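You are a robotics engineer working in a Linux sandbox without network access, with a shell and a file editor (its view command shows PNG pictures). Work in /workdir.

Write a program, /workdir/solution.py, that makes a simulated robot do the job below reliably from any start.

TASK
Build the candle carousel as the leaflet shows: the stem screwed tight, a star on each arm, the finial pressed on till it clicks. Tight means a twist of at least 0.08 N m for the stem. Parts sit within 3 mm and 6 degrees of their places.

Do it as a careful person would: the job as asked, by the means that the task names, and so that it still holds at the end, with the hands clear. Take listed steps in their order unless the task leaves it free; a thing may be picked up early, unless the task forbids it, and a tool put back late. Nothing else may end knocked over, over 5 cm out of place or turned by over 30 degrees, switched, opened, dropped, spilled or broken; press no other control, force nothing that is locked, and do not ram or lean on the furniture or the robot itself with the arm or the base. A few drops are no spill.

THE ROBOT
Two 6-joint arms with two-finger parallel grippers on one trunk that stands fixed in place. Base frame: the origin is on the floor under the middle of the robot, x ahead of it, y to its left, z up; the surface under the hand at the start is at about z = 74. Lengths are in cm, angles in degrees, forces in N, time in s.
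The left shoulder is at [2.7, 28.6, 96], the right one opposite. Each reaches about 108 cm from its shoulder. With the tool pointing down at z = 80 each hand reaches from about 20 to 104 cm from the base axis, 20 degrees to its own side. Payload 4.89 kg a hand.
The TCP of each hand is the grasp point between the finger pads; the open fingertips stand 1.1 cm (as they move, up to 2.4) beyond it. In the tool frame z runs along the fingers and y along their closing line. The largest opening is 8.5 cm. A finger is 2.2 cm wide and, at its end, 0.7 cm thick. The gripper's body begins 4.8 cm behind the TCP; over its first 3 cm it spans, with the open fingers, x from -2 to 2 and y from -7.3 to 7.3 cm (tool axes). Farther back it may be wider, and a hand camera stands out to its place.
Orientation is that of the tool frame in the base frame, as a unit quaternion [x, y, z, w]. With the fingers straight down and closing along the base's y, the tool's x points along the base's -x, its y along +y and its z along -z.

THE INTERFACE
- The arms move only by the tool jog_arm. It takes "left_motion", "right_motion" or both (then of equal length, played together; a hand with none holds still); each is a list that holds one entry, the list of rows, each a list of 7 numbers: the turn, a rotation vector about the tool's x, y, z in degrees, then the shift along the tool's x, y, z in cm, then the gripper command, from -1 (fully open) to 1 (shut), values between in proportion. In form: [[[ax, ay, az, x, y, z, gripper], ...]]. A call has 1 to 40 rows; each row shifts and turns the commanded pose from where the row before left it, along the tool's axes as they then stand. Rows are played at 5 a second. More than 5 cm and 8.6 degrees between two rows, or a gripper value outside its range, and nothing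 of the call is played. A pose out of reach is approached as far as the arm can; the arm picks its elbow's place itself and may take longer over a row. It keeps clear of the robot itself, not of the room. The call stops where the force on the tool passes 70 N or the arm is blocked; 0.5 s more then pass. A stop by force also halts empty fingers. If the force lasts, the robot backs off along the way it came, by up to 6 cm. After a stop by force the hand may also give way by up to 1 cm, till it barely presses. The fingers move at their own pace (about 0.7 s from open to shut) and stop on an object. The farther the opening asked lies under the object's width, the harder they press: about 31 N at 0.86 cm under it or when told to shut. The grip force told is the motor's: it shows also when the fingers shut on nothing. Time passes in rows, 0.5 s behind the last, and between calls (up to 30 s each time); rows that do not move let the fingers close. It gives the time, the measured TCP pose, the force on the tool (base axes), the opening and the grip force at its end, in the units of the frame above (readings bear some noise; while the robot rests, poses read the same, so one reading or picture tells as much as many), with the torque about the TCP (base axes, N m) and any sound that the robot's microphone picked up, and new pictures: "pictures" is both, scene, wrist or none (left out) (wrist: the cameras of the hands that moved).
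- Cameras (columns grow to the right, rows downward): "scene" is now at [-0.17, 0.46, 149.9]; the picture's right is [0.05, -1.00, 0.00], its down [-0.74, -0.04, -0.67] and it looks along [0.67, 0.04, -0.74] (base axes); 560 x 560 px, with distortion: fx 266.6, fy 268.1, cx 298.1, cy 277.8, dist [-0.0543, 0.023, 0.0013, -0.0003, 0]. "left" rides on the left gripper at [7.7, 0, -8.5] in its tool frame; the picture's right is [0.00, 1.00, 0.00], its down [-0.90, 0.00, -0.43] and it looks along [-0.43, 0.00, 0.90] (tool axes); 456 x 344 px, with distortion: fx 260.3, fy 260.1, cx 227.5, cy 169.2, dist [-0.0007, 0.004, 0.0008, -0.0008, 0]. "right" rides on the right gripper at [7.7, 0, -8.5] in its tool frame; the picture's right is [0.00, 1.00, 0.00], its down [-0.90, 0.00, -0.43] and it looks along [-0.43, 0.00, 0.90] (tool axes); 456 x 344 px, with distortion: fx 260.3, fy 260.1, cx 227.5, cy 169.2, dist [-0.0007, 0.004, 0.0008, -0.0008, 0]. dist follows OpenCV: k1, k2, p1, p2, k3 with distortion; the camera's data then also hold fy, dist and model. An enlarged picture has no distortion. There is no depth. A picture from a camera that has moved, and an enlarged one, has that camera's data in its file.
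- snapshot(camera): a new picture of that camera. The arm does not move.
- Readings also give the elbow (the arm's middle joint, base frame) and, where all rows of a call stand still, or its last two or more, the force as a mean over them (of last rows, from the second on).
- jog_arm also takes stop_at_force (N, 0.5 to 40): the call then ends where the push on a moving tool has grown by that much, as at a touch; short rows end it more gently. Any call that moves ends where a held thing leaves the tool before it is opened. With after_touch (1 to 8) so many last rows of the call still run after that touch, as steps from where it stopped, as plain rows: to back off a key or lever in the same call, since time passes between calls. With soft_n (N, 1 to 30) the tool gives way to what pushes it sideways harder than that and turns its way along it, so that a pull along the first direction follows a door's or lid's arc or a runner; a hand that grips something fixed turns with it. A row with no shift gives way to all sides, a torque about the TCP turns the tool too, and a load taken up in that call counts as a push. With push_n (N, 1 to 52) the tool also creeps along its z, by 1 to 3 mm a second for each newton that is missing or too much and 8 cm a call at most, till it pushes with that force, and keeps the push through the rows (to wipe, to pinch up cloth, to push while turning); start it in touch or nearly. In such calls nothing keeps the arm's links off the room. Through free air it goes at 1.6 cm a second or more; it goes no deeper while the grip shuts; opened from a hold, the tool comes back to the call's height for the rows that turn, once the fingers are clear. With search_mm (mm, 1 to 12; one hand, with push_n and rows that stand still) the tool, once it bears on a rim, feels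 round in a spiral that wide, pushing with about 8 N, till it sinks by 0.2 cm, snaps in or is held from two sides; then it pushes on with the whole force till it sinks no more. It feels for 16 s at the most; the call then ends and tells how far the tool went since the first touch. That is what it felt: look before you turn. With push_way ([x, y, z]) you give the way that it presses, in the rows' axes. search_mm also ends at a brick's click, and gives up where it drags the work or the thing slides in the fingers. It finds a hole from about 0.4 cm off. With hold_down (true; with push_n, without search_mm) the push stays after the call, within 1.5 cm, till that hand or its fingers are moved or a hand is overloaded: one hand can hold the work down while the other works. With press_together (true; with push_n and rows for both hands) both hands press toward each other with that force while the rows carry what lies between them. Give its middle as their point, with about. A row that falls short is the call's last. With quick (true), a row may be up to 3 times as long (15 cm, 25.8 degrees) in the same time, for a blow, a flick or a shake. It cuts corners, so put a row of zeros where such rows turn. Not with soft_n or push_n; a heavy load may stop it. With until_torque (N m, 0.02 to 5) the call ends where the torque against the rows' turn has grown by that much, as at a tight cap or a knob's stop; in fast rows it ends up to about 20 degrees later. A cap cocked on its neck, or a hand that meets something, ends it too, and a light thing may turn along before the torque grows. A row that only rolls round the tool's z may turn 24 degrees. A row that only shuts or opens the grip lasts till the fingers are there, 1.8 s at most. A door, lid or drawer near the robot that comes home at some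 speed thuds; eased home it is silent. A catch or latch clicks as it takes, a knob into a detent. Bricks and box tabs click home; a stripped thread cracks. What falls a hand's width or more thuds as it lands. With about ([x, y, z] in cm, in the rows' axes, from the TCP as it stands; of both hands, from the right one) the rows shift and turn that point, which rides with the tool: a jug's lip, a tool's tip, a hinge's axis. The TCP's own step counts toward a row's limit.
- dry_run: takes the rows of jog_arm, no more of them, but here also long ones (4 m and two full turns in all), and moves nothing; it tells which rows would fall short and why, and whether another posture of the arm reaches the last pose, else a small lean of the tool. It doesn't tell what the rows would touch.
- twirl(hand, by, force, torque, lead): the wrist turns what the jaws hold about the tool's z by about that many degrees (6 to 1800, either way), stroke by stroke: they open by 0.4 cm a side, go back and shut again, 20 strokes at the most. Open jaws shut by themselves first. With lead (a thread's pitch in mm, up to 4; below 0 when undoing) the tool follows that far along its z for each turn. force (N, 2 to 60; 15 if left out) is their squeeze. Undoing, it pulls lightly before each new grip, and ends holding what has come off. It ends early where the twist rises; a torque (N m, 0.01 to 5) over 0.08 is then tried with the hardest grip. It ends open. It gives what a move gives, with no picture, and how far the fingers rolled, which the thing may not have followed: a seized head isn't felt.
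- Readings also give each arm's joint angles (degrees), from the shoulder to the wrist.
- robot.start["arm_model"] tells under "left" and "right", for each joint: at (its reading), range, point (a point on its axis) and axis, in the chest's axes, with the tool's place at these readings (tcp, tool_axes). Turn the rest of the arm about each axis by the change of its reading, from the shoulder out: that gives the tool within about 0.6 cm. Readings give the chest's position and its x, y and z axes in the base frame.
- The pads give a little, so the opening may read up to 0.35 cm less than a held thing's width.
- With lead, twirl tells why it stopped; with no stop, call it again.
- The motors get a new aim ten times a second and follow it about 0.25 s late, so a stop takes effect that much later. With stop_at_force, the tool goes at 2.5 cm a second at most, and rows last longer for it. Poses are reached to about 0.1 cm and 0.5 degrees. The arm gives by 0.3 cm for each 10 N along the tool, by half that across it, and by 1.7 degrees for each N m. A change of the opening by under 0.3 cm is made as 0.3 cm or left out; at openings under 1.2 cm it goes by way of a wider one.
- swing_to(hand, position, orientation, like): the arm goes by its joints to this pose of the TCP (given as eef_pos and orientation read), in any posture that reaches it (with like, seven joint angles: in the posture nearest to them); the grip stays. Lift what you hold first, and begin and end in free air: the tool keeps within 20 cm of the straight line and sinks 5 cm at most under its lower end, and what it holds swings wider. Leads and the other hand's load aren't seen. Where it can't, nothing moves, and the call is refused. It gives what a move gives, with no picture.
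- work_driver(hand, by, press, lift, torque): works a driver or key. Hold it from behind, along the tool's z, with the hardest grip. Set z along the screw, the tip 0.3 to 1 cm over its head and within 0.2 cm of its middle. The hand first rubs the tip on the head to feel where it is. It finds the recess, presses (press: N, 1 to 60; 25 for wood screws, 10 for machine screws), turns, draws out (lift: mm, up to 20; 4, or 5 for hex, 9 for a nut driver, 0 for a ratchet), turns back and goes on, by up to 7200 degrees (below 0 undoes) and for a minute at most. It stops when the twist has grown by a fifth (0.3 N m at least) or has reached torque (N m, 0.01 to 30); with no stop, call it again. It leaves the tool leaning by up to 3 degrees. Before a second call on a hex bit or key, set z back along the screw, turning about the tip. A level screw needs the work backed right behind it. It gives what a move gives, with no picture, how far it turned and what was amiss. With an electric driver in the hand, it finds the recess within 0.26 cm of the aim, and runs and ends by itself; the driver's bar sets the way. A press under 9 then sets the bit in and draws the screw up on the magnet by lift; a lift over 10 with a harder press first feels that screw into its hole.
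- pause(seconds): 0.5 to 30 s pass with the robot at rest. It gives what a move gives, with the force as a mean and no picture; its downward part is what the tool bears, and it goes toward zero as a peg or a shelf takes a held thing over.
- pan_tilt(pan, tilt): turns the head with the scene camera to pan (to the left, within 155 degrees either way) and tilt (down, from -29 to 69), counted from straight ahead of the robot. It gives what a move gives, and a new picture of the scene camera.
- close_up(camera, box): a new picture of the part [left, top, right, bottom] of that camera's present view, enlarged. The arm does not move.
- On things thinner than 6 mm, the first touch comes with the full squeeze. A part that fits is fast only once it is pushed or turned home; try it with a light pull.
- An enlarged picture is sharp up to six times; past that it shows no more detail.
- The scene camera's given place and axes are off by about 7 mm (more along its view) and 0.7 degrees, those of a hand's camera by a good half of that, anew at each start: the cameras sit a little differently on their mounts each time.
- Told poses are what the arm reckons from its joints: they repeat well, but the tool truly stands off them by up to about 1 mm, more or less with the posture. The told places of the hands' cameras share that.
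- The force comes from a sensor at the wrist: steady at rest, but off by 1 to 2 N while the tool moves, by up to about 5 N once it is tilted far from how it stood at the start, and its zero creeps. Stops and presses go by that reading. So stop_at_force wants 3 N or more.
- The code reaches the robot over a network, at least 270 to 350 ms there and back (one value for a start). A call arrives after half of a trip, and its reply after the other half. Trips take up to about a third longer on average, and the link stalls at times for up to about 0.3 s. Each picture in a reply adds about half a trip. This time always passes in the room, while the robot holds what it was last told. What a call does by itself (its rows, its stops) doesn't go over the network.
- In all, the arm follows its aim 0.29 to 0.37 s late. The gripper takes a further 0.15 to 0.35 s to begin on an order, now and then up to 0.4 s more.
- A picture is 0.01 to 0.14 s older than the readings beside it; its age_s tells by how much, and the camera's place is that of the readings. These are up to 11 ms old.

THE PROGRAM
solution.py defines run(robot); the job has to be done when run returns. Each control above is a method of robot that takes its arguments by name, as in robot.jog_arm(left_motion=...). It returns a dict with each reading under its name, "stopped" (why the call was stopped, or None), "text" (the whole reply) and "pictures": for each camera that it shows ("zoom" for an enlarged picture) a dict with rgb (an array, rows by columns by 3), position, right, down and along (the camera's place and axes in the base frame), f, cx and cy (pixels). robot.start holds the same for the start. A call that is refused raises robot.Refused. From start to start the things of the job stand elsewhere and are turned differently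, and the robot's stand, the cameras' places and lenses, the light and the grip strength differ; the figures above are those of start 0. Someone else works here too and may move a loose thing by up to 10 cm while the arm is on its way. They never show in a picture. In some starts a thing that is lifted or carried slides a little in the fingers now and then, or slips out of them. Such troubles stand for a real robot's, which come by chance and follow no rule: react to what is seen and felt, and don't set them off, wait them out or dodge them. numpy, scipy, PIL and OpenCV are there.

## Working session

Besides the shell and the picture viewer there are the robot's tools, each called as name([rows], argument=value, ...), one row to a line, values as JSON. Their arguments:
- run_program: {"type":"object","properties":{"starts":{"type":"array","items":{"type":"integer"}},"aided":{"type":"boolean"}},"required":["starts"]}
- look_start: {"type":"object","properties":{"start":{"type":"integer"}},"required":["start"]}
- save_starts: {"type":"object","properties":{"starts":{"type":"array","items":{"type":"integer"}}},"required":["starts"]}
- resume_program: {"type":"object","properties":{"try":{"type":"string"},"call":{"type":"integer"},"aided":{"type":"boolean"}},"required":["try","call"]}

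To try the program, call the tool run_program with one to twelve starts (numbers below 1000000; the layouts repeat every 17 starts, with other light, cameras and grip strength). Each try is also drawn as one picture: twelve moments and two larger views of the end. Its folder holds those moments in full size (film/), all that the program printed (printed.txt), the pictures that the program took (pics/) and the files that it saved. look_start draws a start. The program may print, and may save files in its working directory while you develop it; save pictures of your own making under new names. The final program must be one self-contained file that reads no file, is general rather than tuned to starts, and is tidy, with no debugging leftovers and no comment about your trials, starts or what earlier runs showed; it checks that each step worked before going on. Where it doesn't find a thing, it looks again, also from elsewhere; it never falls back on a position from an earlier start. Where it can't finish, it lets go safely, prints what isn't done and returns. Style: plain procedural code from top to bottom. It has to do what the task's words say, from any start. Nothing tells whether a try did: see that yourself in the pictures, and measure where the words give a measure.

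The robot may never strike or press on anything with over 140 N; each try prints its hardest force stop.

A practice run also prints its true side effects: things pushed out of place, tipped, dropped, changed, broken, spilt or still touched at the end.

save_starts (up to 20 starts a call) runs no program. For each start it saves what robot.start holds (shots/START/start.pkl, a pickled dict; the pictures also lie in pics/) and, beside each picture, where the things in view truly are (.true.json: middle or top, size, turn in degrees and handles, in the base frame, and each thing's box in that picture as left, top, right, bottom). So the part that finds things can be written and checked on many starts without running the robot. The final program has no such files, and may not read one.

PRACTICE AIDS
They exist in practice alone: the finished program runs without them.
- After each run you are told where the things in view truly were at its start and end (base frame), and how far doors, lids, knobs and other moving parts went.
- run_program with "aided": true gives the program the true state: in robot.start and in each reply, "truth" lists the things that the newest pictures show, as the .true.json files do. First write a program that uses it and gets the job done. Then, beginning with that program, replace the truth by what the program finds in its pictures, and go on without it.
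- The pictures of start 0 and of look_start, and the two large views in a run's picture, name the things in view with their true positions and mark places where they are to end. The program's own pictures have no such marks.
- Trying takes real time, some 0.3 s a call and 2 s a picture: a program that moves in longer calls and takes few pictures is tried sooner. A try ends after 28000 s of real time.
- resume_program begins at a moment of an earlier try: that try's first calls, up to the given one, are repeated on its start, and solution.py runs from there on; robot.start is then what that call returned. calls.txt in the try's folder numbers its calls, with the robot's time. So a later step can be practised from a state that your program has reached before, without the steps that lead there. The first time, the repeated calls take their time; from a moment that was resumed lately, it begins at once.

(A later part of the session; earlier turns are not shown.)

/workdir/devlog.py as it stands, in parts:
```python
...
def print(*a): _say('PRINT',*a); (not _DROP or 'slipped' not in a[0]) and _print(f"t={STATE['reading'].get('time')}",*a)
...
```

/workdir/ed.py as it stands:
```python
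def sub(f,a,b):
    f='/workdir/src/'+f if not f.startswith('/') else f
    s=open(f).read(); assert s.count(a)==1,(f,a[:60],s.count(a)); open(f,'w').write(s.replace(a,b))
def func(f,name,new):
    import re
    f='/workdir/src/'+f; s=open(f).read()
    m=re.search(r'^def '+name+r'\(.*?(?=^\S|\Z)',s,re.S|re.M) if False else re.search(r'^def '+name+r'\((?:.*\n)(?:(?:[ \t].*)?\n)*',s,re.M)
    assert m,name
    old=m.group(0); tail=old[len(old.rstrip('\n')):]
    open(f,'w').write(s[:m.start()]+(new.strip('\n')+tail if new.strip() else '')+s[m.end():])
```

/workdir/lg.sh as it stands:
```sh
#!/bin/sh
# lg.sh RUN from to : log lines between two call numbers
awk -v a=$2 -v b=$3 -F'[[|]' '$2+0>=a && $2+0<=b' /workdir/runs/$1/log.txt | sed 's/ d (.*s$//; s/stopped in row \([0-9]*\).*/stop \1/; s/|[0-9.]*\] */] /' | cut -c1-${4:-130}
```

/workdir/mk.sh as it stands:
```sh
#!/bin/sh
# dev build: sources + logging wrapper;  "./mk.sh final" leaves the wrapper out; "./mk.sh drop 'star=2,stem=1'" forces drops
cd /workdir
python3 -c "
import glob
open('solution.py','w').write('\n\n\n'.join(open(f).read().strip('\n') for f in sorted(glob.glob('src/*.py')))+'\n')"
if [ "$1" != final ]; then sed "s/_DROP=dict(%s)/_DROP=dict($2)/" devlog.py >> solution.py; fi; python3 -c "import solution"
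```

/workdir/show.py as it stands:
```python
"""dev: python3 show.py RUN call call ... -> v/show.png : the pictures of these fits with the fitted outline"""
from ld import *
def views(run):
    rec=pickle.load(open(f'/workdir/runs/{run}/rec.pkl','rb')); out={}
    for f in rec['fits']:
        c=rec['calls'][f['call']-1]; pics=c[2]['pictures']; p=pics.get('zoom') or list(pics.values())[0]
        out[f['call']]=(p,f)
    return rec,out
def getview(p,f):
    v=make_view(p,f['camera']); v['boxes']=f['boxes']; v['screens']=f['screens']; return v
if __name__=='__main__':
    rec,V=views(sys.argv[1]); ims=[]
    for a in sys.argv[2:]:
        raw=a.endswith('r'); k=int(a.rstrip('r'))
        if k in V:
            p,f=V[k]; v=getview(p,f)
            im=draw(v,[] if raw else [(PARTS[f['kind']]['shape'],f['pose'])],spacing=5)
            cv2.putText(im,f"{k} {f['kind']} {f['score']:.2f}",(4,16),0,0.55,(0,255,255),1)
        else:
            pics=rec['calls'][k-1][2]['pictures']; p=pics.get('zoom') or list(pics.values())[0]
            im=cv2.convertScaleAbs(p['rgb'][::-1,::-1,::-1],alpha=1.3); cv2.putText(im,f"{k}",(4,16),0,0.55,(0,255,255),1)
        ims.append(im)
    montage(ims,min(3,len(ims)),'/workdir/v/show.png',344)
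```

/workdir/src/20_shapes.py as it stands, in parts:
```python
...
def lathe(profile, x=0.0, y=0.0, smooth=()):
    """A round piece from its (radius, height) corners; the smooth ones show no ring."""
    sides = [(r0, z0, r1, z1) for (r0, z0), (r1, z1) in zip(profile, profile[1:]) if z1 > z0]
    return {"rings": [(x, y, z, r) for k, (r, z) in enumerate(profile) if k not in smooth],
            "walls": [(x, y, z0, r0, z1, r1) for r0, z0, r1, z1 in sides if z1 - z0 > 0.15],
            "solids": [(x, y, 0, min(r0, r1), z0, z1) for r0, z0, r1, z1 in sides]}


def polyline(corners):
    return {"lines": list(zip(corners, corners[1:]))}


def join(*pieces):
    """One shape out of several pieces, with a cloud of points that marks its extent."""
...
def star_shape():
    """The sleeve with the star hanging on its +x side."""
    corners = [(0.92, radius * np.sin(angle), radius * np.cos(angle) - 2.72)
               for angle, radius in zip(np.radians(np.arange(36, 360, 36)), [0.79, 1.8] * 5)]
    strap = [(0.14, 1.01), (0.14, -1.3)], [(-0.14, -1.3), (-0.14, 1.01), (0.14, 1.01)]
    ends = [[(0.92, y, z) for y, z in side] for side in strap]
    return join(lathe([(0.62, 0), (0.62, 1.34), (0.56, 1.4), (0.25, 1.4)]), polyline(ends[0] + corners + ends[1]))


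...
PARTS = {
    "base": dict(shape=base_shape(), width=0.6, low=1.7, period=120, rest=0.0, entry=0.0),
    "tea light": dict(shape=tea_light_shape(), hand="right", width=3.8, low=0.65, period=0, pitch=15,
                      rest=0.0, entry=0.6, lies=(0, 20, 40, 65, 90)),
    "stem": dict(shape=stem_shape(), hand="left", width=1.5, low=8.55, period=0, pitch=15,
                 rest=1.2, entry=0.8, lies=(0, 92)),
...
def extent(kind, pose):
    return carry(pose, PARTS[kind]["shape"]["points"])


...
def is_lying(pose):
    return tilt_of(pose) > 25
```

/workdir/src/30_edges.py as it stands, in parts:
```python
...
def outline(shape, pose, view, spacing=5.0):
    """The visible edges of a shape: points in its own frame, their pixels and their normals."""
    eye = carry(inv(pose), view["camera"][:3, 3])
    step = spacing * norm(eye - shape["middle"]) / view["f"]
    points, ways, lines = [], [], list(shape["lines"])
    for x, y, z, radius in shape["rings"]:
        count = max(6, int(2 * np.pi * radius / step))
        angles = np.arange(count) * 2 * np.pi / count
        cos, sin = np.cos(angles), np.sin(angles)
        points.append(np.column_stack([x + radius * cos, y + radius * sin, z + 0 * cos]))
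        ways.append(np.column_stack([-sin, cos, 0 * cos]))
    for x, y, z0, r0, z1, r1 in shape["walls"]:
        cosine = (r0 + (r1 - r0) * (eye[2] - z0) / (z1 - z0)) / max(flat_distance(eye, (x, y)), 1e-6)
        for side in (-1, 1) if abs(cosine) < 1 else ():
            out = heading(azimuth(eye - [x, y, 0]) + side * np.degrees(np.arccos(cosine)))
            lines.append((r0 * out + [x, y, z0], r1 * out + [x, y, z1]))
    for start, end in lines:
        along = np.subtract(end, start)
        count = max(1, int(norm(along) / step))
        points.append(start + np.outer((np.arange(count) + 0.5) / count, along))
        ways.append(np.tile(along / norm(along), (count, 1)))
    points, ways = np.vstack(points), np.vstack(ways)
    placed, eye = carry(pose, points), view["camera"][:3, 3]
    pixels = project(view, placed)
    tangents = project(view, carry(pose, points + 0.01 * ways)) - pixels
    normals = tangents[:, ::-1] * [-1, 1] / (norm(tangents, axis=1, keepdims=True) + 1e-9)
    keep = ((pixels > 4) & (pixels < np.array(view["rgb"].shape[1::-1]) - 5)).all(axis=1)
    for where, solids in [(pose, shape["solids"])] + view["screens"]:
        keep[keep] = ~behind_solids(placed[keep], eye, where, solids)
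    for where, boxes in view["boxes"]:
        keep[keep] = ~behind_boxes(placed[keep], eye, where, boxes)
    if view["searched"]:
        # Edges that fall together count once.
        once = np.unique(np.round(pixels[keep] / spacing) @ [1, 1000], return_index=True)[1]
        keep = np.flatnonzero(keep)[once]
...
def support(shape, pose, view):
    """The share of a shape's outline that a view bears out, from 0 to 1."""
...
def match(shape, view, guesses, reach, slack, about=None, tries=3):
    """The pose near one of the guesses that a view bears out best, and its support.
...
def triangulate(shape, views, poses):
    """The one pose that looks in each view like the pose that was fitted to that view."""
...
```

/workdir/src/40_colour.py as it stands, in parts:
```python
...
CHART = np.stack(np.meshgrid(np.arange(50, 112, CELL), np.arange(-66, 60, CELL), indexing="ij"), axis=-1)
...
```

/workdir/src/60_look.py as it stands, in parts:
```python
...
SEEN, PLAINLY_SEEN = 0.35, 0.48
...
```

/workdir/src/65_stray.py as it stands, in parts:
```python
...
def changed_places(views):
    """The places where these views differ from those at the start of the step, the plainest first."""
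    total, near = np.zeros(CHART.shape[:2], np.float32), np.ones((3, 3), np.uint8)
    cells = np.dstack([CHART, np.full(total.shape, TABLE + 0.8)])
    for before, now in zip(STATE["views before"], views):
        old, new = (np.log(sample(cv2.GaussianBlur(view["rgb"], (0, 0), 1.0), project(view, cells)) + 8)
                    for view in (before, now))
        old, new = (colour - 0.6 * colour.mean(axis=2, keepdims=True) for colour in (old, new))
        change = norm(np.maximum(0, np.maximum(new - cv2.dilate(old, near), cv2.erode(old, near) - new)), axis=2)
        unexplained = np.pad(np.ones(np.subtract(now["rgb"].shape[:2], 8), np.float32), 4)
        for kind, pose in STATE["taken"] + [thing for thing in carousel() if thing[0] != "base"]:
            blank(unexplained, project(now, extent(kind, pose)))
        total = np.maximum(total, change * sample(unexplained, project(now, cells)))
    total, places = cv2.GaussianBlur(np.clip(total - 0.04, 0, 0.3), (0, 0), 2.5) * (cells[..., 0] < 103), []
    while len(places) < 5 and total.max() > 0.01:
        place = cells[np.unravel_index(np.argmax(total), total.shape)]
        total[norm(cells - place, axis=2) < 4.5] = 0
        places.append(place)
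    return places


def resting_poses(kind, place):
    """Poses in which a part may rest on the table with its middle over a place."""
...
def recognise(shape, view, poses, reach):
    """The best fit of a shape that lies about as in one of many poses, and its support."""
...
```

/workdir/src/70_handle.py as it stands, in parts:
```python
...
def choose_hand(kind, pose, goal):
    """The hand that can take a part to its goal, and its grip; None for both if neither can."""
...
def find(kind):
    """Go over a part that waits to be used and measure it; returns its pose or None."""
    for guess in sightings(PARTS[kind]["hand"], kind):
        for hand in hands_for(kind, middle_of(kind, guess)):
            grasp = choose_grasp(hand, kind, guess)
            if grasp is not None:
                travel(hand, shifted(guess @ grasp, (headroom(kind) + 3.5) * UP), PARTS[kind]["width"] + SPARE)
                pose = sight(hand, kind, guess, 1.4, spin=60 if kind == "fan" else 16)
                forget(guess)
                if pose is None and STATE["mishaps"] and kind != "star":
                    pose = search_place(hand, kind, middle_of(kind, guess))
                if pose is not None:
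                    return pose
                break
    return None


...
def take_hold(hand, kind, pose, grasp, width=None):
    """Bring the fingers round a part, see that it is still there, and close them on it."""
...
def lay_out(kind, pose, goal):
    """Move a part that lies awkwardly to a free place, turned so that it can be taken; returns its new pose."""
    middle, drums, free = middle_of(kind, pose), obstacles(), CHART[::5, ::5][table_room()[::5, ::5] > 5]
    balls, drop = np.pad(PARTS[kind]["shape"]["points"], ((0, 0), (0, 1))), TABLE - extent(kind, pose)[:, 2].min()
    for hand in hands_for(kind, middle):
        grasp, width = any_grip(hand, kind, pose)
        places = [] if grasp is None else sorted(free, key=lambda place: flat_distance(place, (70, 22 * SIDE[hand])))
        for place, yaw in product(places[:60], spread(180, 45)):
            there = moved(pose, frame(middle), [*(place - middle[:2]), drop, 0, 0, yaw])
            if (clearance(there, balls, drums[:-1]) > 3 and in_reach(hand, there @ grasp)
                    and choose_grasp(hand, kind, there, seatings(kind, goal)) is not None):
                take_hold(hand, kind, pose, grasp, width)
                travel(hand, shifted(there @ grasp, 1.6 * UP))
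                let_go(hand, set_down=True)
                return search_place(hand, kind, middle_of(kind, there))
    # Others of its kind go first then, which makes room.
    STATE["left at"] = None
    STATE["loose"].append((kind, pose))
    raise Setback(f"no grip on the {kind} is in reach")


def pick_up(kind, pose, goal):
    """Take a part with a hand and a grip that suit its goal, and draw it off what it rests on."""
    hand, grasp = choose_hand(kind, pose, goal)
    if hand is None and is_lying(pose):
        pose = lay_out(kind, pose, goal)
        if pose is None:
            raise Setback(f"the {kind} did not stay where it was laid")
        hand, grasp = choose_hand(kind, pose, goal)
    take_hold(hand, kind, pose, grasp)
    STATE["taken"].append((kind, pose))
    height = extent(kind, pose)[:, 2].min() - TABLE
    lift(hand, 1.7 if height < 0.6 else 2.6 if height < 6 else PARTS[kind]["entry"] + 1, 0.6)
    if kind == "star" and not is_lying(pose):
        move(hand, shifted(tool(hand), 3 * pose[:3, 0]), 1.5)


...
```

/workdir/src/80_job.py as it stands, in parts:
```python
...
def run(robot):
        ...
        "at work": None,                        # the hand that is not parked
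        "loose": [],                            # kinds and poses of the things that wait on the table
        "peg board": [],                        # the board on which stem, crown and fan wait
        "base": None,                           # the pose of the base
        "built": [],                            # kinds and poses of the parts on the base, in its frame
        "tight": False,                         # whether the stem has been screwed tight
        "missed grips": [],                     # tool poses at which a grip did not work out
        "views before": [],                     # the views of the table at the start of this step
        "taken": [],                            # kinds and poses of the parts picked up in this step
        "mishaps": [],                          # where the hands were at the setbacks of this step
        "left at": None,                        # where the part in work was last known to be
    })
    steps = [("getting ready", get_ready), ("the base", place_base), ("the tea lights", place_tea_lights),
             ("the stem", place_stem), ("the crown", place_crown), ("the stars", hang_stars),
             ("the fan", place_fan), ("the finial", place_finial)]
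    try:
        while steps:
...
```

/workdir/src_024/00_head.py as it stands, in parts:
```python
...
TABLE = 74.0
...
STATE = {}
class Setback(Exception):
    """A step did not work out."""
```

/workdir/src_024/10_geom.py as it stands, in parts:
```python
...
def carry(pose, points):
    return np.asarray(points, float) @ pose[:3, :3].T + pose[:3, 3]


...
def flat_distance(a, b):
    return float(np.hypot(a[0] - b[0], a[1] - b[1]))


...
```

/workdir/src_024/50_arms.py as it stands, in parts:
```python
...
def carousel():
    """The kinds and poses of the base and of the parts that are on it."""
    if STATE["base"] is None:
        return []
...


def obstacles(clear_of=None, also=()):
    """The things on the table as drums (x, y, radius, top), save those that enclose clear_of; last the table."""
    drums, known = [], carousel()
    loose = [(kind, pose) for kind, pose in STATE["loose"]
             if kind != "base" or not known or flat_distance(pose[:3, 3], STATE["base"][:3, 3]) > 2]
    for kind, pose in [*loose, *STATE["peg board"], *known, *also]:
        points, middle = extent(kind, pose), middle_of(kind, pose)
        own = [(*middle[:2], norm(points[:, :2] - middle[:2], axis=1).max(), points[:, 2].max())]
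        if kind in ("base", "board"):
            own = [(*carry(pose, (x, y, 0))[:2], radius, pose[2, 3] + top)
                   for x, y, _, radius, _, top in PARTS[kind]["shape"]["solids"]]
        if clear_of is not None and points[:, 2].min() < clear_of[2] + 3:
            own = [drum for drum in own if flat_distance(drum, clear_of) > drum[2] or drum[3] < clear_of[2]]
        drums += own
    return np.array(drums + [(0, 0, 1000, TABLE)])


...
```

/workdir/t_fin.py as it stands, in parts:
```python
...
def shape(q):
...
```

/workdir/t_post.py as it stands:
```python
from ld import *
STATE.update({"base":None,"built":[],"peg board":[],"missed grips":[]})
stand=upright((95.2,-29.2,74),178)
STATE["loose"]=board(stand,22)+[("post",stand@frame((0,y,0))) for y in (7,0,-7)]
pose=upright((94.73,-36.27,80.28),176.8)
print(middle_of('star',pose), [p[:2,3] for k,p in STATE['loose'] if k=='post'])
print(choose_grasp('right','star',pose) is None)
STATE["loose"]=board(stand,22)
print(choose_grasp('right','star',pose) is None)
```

View /workdir/v/show.png

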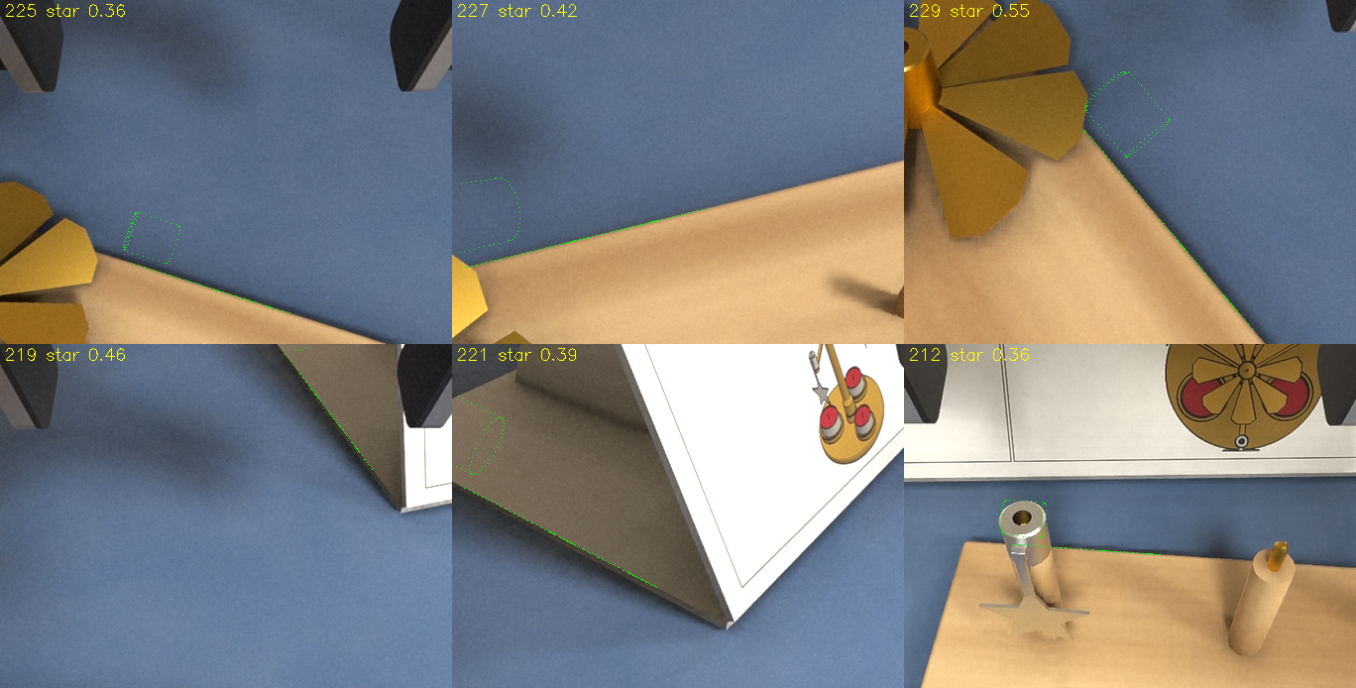

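```bash
cd /workdir && python3 - <<'E'
from ed import *
sub('20_shapes.py','''    """The sleeve with the star hanging on its +x side."""
''','''    """The sleeve with the star hanging on its +x side, as a flat plate."""
''')
sub('20_shapes.py','''    return join(lathe([(0.62, 0), (0.62, 1.34), (0.56, 1.4), (0.25, 1.4)]), polyline(ends[0] + corners + ends[1]))
''','''    sleeve = lathe([(0.62, 0), (0.62, 1.34), (0.56, 1.4), (0.25, 1.4)])
    return {**join(sleeve, polyline(ends[0] + corners + ends[1])), "plate": 0.92}
''')
sub('30_edges.py','''    points, ways = np.vstack(points), np.vstack(ways)
    placed, eye = carry(pose, points), view["camera"][:3, 3]
''','''    points, ways = np.vstack(points), np.vstack(ways)
    if "plate" in shape and abs(eye[0] - shape["plate"]) < 0.15 * norm(eye):
        # Seen edge on, a plate would fit any straight edge.
        points, ways = points[:0], ways[:0]
    placed, eye = carry(pose, points), view["camera"][:3, 3]
''')
sub('50_arms.py','''            own = [drum for drum in own if flat_distance(drum, clear_of) > drum[2] or drum[3] < clear_of[2]]
''','''            margin = 1.8 if kind == "post" else 0
            own = [drum for drum in own if flat_distance(drum, clear_of) > drum[2] + margin or drum[3] < clear_of[2]]
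''')
E
python3 t_post.py; cat t_drops.py; ls runs | sed 's/_.*//' | sort | uniq -c | tail -12; grep -c "recognise star" runs/0{15,16,17,18,19,20,21,22,23,24}_*/log.txt | grep -v ":0"
```

```text
[ 94.33 -36.25  79.95] [array([ 94.96, -36.2 ]), array([ 95.2, -29.2]), array([ 95.44, -22.2 ])]
False
False
"""dev: one line per drop: where it ended and how long the recovery took"""
import sys,re,glob
for d in sorted(glob.glob(f'/workdir/runs/{sys.argv[1]}_start*')):
    L=open(d+'/log.txt').read().split('\n'); out=[]
    idx=[i for i,l in enumerate(L) if 'FORCED DROP' in l or 'left the tool' in l]
    for i in idx:
        m=re.match(r'\[(\d+)\|([\d.]+)\] FORCED DROP (tea light|\w+) \w+ \d+ \(\S+ \S+ (\S+)\)',L[i])
        k=m.group(3)[:3] if m else 'NAT'; s=''
        for l in L[i+1:]:
            if 'FORCED DROP' in l: s+='>'; break
            if '] lay_out' in l: s+='L'
            if 'PRINT Setback' in l and 'slipped' not in l: s+='!'
            if 'GAVE UP' in l or 'Not done' in l: s+='X'; break
            q=re.search(r'\] search_place \(.*tilt (\d+)',l)
            if q: s+='t'+q.group(1)
            if re.search(r'is_seated .* True',l): break
        out.append(f"{k}@{L[i][1:].split('|')[0]}{'^' if m and float(m.group(4))>(91 if k=='ste' else 86.5) else ''}:{s}")
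    print(d.split('_')[-1],' '.join(out))
     12 013
      2 014
     12 015
      3 016
      4 017
     10 018
     12 019
     10 020
      8 021
     10 022
     10 023
     12 024
runs/019_start28/log.txt:4
runs/020_start0/log.txt:2
runs/020_start1/log.txt:2
runs/020_start10/log.txt:2
runs/020_start12/log.txt:2
runs/020_start2/log.txt:4
runs/020_start3/log.txt:106
runs/020_start4/log.txt:8
runs/020_start5/log.txt:6
runs/020_start7/log.txt:2
runs/020_start8/log.txt:162
runs/021_start11/log.txt:2
runs/021_start13/log.txt:2
runs/021_start14/log.txt:4
runs/021_start16/log.txt:2
runs/024_start35/log.txt:60
runs/024_start37/log.txt:92
runs/024_start38/log.txt:18
```

```bash
cd /workdir && cat > t_star.py <<'E'
"""dev: replay star searches"""
from show import *
from multiprocessing import Pool
def cases(run):
    rec,V=views(run); F=rec['fits']; out=[]; calls=[]
    for f in F:
        if f['kind']=='star' and f['by'] in('recognise','search_place') and f['call'] not in calls: calls.append(f['call'])
    fin={f['call'] for f in F if f['by']=='search_place'}
    i=0
    while i<len(calls):
        n=3 if i+2<len(calls) and calls[i+2] in fin and calls[i+2]-calls[i]<8 and calls[i] not in fin else 1
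        ks=calls[i:i+n]; i+=n
        tr=[np.array(t['centre']) for t in rec['calls'][ks[0]-1][2].get('truth',[]) if t['name']=='star charm']
        out.append((run,ks,[V[k] for k in ks],tr))
    return out
def one(c):
    run,ks,pv,tr=c; shape=PARTS['star']['shape']; vs=[getview(p,f) for p,f in pv]; v=vs[0]
    ray=v['camera'][:3,:3]@[*((np.array(v['rgb'].shape[1::-1])/2-v['middle'])/v['f']),1]; eye=v['camera'][:3,3]
    place=eye+ray*(74.8-eye[2])/ray[2]
    pose,s=recognise(shape,v,resting_poses('star',place),3.0); a=b=0
    if s>SEEN and len(vs)==3:
        fits=[pose]
        for v in vs[1:]: fits.append(recognise(shape,v,fits[-1:],1.5)[0])
        for v in vs[1:]: fits.append(match(shape,v,fits[-1:],1.0,[1,1,1,4,4,5])[0])
        pose=triangulate(shape,vs[1:],fits[-2:]); a=min(support(shape,pose,v) for v in vs[1:]); b=min(support(shape,f,v) for f,v in zip(fits[-2:],vs[1:]))
    P=extent('star',pose); mid=(P.max(0)+P.min(0))/2
    return f"{run} {ks[0]} n{len(ks)} s {s:.2f} a {a:.2f} b {b:.2f} err {min([norm(mid-x) for x in tr],default=99):.1f} near {min([flat_distance(place,x) for x in tr if x[2]<77.5],default=99):.1f} low {P[:,2].min():.1f}"
if __name__=='__main__':
    C=[c for pat in sys.argv[1:] for d in sorted(glob.glob(f'runs/{pat}_start*')) for c in cases(d[5:])]
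    cv2.setNumThreads(1); print(len(C),flush=True)
    for r in Pool(2).imap(one,C,1): print(r,flush=True)
E
timeout 570 python3 t_star.py 024 021 019 > o_star.txt; awk '$5>0.3 || $13<3' o_star.txt; wc -l o_star.txt; head -1 o_star.txt
```

```text
36
024_start35 239 n3 s 0.32 a 0.00 b 0.00 err 9.5 near 99.0 low 75.1
024_start35 247 n3 s 0.42 a 0.00 b 0.00 err 23.1 near 99.0 low 71.8
024_start35 264 n3 s 0.37 a 0.05 b 0.04 err 6.9 near 99.0 low 76.4
024_start35 272 n3 s 0.31 a 0.00 b 0.00 err 37.6 near 99.0 low 76.4
024_start35 279 n3 s 0.35 a 0.00 b 0.00 err 1.6 near 99.0 low 76.5
024_start35 296 n3 s 0.42 a 0.09 b 0.08 err 11.6 near 99.0 low 78.1
024_start35 302 n3 s 0.40 a 0.00 b 0.00 err 2.8 near 99.0 low 76.2
024_start37 205 n3 s 0.38 a 0.00 b 0.03 err 7.8 near 99.0 low 70.0
024_start37 212 n3 s 0.36 a 0.01 b 0.01 err 29.2 near 99.0 low 84.9
024_start37 255 n3 s 0.32 a 0.00 b 0.00 err 34.6 near 99.0 low 77.1
024_start37 262 n3 s 0.32 a 0.00 b 0.00 err 7.1 near 99.0 low 71.7
024_start37 299 n3 s 0.32 a 0.00 b 0.00 err 24.2 near 99.0 low 78.8
024_start37 339 n3 s 0.36 a 0.00 b 0.00 err 27.5 near 99.0 low 85.3
024_start38 160 n3 s 0.34 a 0.00 b 0.00 err 32.5 near 99.0 low 78.6
024_start38 167 n3 s 0.36 a 0.00 b 0.00 err 14.2 near 99.0 low 71.8
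024_start38 173 n3 s 0.43 a 0.09 b 0.10 err 0.6 near 99.0 low 78.2
021_start11 241 n3 s 0.61 a 0.57 b 0.61 err 0.5 near 1.4 low 73.9
021_start13 302 n3 s 0.41 a 0.00 b 0.00 err 0.4 near 1.6 low 73.9
021_start14 232 n3 s 0.59 a 0.42 b 0.52 err 0.2 near 1.4 low 74.1
021_start14 251 n3 s 0.61 a 0.48 b 0.54 err 0.2 near 0.9 low 74.1
021_start16 238 n3 s 0.52 a 0.47 b 0.56 err 0.6 near 1.0 low 74.0
019_start28 188 n3 s 0.50 a 0.46 b 0.52 err 0.5 near 1.3 low 74.0
019_start28 207 n3 s 0.62 a 0.56 b 0.59 err 0.5 near 1.0 low 74.0
37 o_star.txt
36
```

```bash
cd /workdir && sh lg.sh 021_start13 300 316 | head -30; python3 show.py 021_start13 302 304 306
```

```text
[300] changed_places (73.2 -9.2) (70.4 -12.8) (102.8 15.6) (99.6 4.4) (102.8 10.8)
[302] recognise star 0.60 (72.80 -8.89 74.63) yaw -13.7 tilt 89.8
[302] recognise star 0.48 (72.65 -8.92 74.70) yaw -13.4 tilt 89.9
[304] search_place star 0.57 (72.80 -8.84 74.63) yaw -14.2 tilt 89.9
[306] search_place star 0.69 (72.88 -8.84 74.50) yaw -14.1 tilt 89.8
[306] search_place star 0.57 (72.82 -8.84 74.62) yaw -14.2 tilt 89.9
[306] search_place star 0.69 (72.88 -8.84 74.50) yaw -14.1 tilt 89.8
[306] search_place (72.79 -8.93 74.62) yaw -13.7 tilt 89.6 right
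[306] is_seated star False d (-4.60 -6.04 -11.18) tilt 89.6 dyaw 26.1
[306] choose_grasp star att (4 -12 33 68) lean -55
[306] choose_hand right
[309] sight star 0.66 (72.89 -8.82 74.57) yaw -14.4 tilt 89.9
[312] home_in miss (0.014 0.051 0.008)
[313] set_fingers 0.0 -> 1.15 F(-1.5 -0.7 2.2)
```

View /workdir/v/show.png

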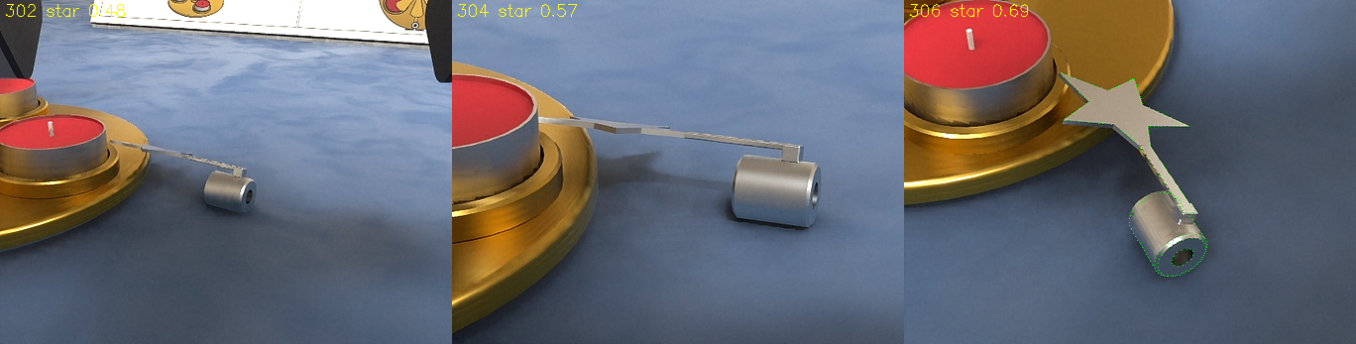

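```bash
cd /workdir && python3 - <<'E'
from ed import *
sub('30_edges.py','''    if "plate" in shape and abs(eye[0] - shape["plate"]) < 0.15 * norm(eye):
        # Seen edge on, a plate would fit any straight edge.
        points, ways = points[:0], ways[:0]
''','')
sub('30_edges.py','''    points, ways, lines = [], [], list(shape["lines"])
''','''    # Seen edge on, a plate would fit any straight edge, so then it is left out.
    edge_on = "plate" in shape and abs(eye[0] - shape["plate"]) < 0.15 * norm(eye)
    points, ways, lines = [], [], [] if edge_on else list(shape["lines"])
''')
E
timeout 575 python3 t_star.py 024 021 019 > o_star.txt; awk '$5>0.3 || $13<3' o_star.txt; wc -l o_star.txt; head -1 o_star.txt
```

```text
36
024_start35 212 n3 s 0.47 a 0.05 b 0.15 err 8.4 near 99.0 low 71.2
024_start35 239 n3 s 0.32 a 0.00 b 0.00 err 9.5 near 99.0 low 75.1
024_start35 247 n3 s 0.42 a 0.07 b 0.17 err 23.7 near 99.0 low 72.2
024_start35 264 n3 s 0.37 a 0.05 b 0.04 err 6.9 near 99.0 low 76.4
024_start35 272 n3 s 0.31 a 0.00 b 0.00 err 37.6 near 99.0 low 76.4
024_start35 279 n3 s 0.35 a 0.00 b 0.00 err 1.6 near 99.0 low 76.5
024_start35 296 n3 s 0.40 a 0.24 b 0.31 err 14.9 near 99.0 low 76.1
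024_start35 302 n3 s 0.40 a 0.07 b 0.19 err 4.9 near 99.0 low 77.2
024_start37 205 n3 s 0.39 a 0.00 b 0.17 err 6.5 near 99.0 low 72.1
024_start37 212 n3 s 0.36 a 0.00 b 0.00 err 30.5 near 99.0 low 85.8
024_start37 255 n3 s 0.32 a 0.00 b 0.00 err 34.6 near 99.0 low 77.1
024_start37 275 n3 s 0.36 a 0.00 b 0.00 err 20.1 near 99.0 low 84.7
024_start37 299 n3 s 0.32 a 0.00 b 0.00 err 24.2 near 99.0 low 78.8
024_start37 339 n3 s 0.36 a 0.08 b 0.18 err 32.1 near 99.0 low 81.7
024_start38 167 n3 s 0.44 a 0.11 b 0.12 err 13.2 near 99.0 low 79.0
024_start38 173 n3 s 0.42 a 0.09 b 0.14 err 1.0 near 99.0 low 78.8
021_start11 241 n3 s 0.61 a 0.57 b 0.61 err 0.5 near 1.4 low 73.9
021_start13 302 n3 s 0.44 a 0.32 b 0.47 err 0.4 near 1.6 low 73.9
021_start14 232 n3 s 0.59 a 0.42 b 0.52 err 0.2 near 1.4 low 74.1
021_start14 251 n3 s 0.61 a 0.48 b 0.54 err 0.2 near 0.9 low 74.1
021_start16 238 n3 s 0.52 a 0.47 b 0.56 err 0.6 near 1.0 low 74.0
019_start28 188 n3 s 0.50 a 0.46 b 0.52 err 0.5 near 1.3 low 74.0
019_start28 207 n3 s 0.62 a 0.56 b 0.59 err 0.5 near 1.0 low 74.0
37 o_star.txt
36
```

```bash
cd /workdir && python3 - <<'E'
from ed import *
sub('70_handle.py','''    """Move a part that lies awkwardly to a free place, turned so that it can be taken; returns its new pose."""
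''','''    """If it can be done, lay a part down in a free place, turned so that it can be taken; returns its pose."""
''')
sub('70_handle.py','''    # Others of its kind go first then, which makes room.
    STATE["left at"] = None
    STATE["loose"].append((kind, pose))
    raise Setback(f"no grip on the {kind} is in reach")
''','''    return pose
''')
sub('70_handle.py','''        hand, grasp = choose_hand(kind, pose, goal)
    take_hold(hand, kind, pose, grasp)
    STATE["taken"].append((kind, pose))
''','''        hand, grasp = choose_hand(kind, pose, goal)
    if hand is None:
        # Others of its kind go first then, which makes room.
        STATE["left at"] = None
        STATE["loose"].append((kind, pose))
        raise Setback(f"no grip on the {kind} is in reach")
    STATE["taken"].append((kind, pose))
    take_hold(hand, kind, pose, grasp)
''')
sub('80_job.py','kinds and poses of the parts picked up in this step','kinds and poses of the parts reached for in this step')
E
./mk.sh; sed -n '/^def pick_up/,/^def put_back/p' src/70_handle.py; grep -n "taken" src/*.py; for s in 34 36 39 41 42; do grep -h "PRINT\|lay_out\|refit" runs/024_start$s/log.txt | cut -c1-100; echo; done
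```

```text
def pick_up(kind, pose, goal):
    """Take a part with a hand and a grip that suit its goal, and draw it off what it rests on."""
    hand, grasp = choose_hand(kind, pose, goal)
    if hand is None and is_lying(pose):
        pose = lay_out(kind, pose, goal)
        if pose is None:
            raise Setback(f"the {kind} did not stay where it was laid")
        hand, grasp = choose_hand(kind, pose, goal)
    if hand is None:
        # Others of its kind go first then, which makes room.
        STATE["left at"] = None
        STATE["loose"].append((kind, pose))
        raise Setback(f"no grip on the {kind} is in reach")
    STATE["taken"].append((kind, pose))
    take_hold(hand, kind, pose, grasp)
    height = extent(kind, pose)[:, 2].min() - TABLE
    lift(hand, 1.7 if height < 0.6 else 2.6 if height < 6 else PARTS[kind]["entry"] + 1, 0.6)
    if kind == "star" and not is_lying(pose):
        move(hand, shifted(tool(hand), 3 * pose[:3, 0]), 1.5)


def put_back(hand):
src/40_colour.py:39:    """Take a thing that has been found out of the views, so that it is not taken for another."""
src/60_look.py:104:    STATE.update({"views before": overview(), "taken": [], "mishaps": [], "left at": None})
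src/65_stray.py:20:        for kind, pose in STATE["taken"] + [thing for thing in carousel() if thing[0] != "base"]:
src/65_stray.py:93:    """Look for a part that has got away: on its seat, where it was taken, and wherever the table has changed."""
src/65_stray.py:100:        for guess in [goal] + [pose for _, pose in STATE["taken"][-1:]]:
src/70_handle.py:22:    """The grips on a part in its own frame, each with a cost. One that lies is taken from its top's side."""
src/70_handle.py:159:    """If it can be done, lay a part down in a free place, turned so that it can be taken; returns its pose."""
src/70_handle.py:189:    STATE["taken"].append((kind, pose))
src/70_handle.py:198:    """Set the held part down where it was taken."""
src/70_handle.py:199:    grip = STATE["taken"][-1][1] @ inv(STATE["held"][hand][1])
src/80_job.py:229:            if STATE["held"][hand] and STATE["taken"]:
src/80_job.py:255:        "taken": [],                            # kinds and poses of the parts reached for in this step
[23|34.8] PRINT Setback: the base slipped out of the fingers.
[272|630.6] PRINT Setback: the finial slipped out of the fingers.
[312|726.2] PRINT The carousel is built.

[61|105.6] PRINT Setback: the tea light slipped out of the fingers.
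[120|216.3] refit tea light
[128|228.3] refit tea light
[136|240.3] refit tea light
[323|730.0] PRINT Setback: the finial slipped out of the fingers.
[359|806.5] PRINT The carousel is built.

[172|384.3] PRINT Setback: the crown slipped out of the fingers.
[345|747.8] PRINT The carousel is built.

[157|458.6] PRINT Setback: the star slipped out of the fingers.
[277|733.2] PRINT Setback: the finial slipped out of the fingers.
[319|839.6] PRINT The carousel is built.

[256|612.9] PRINT Setback: the finial was not where the fingers came down.
[289|687.2] PRINT The carousel is built.
```

```bash
cd /workdir && python3 - <<'E'
from ed import *
sub('65_stray.py','''    cells = np.dstack([CHART, np.full(total.shape, TABLE + 0.8)])
''','''    cells = np.dstack([CHART, np.full(total.shape, TABLE + 0.8)])
    explained = [(kind, pose) for kind, pose in STATE["taken"] + carousel() if kind != "base" and not is_lying(pose)]
''')
sub('65_stray.py','''        for kind, pose in STATE["taken"] + [thing for thing in carousel() if thing[0] != "base"]:
''','''        for kind, pose in explained:
''')
sub('65_stray.py','''[pose for _, pose in STATE["taken"][-1:]]:''','''[pose for _, pose in STATE["taken"][-1:] if not is_lying(pose)]:''')
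E
./mk.sh; awk 'length>120{print FILENAME":"FNR": "length": "$0}' src/*.py
```

```text
(no output)
```

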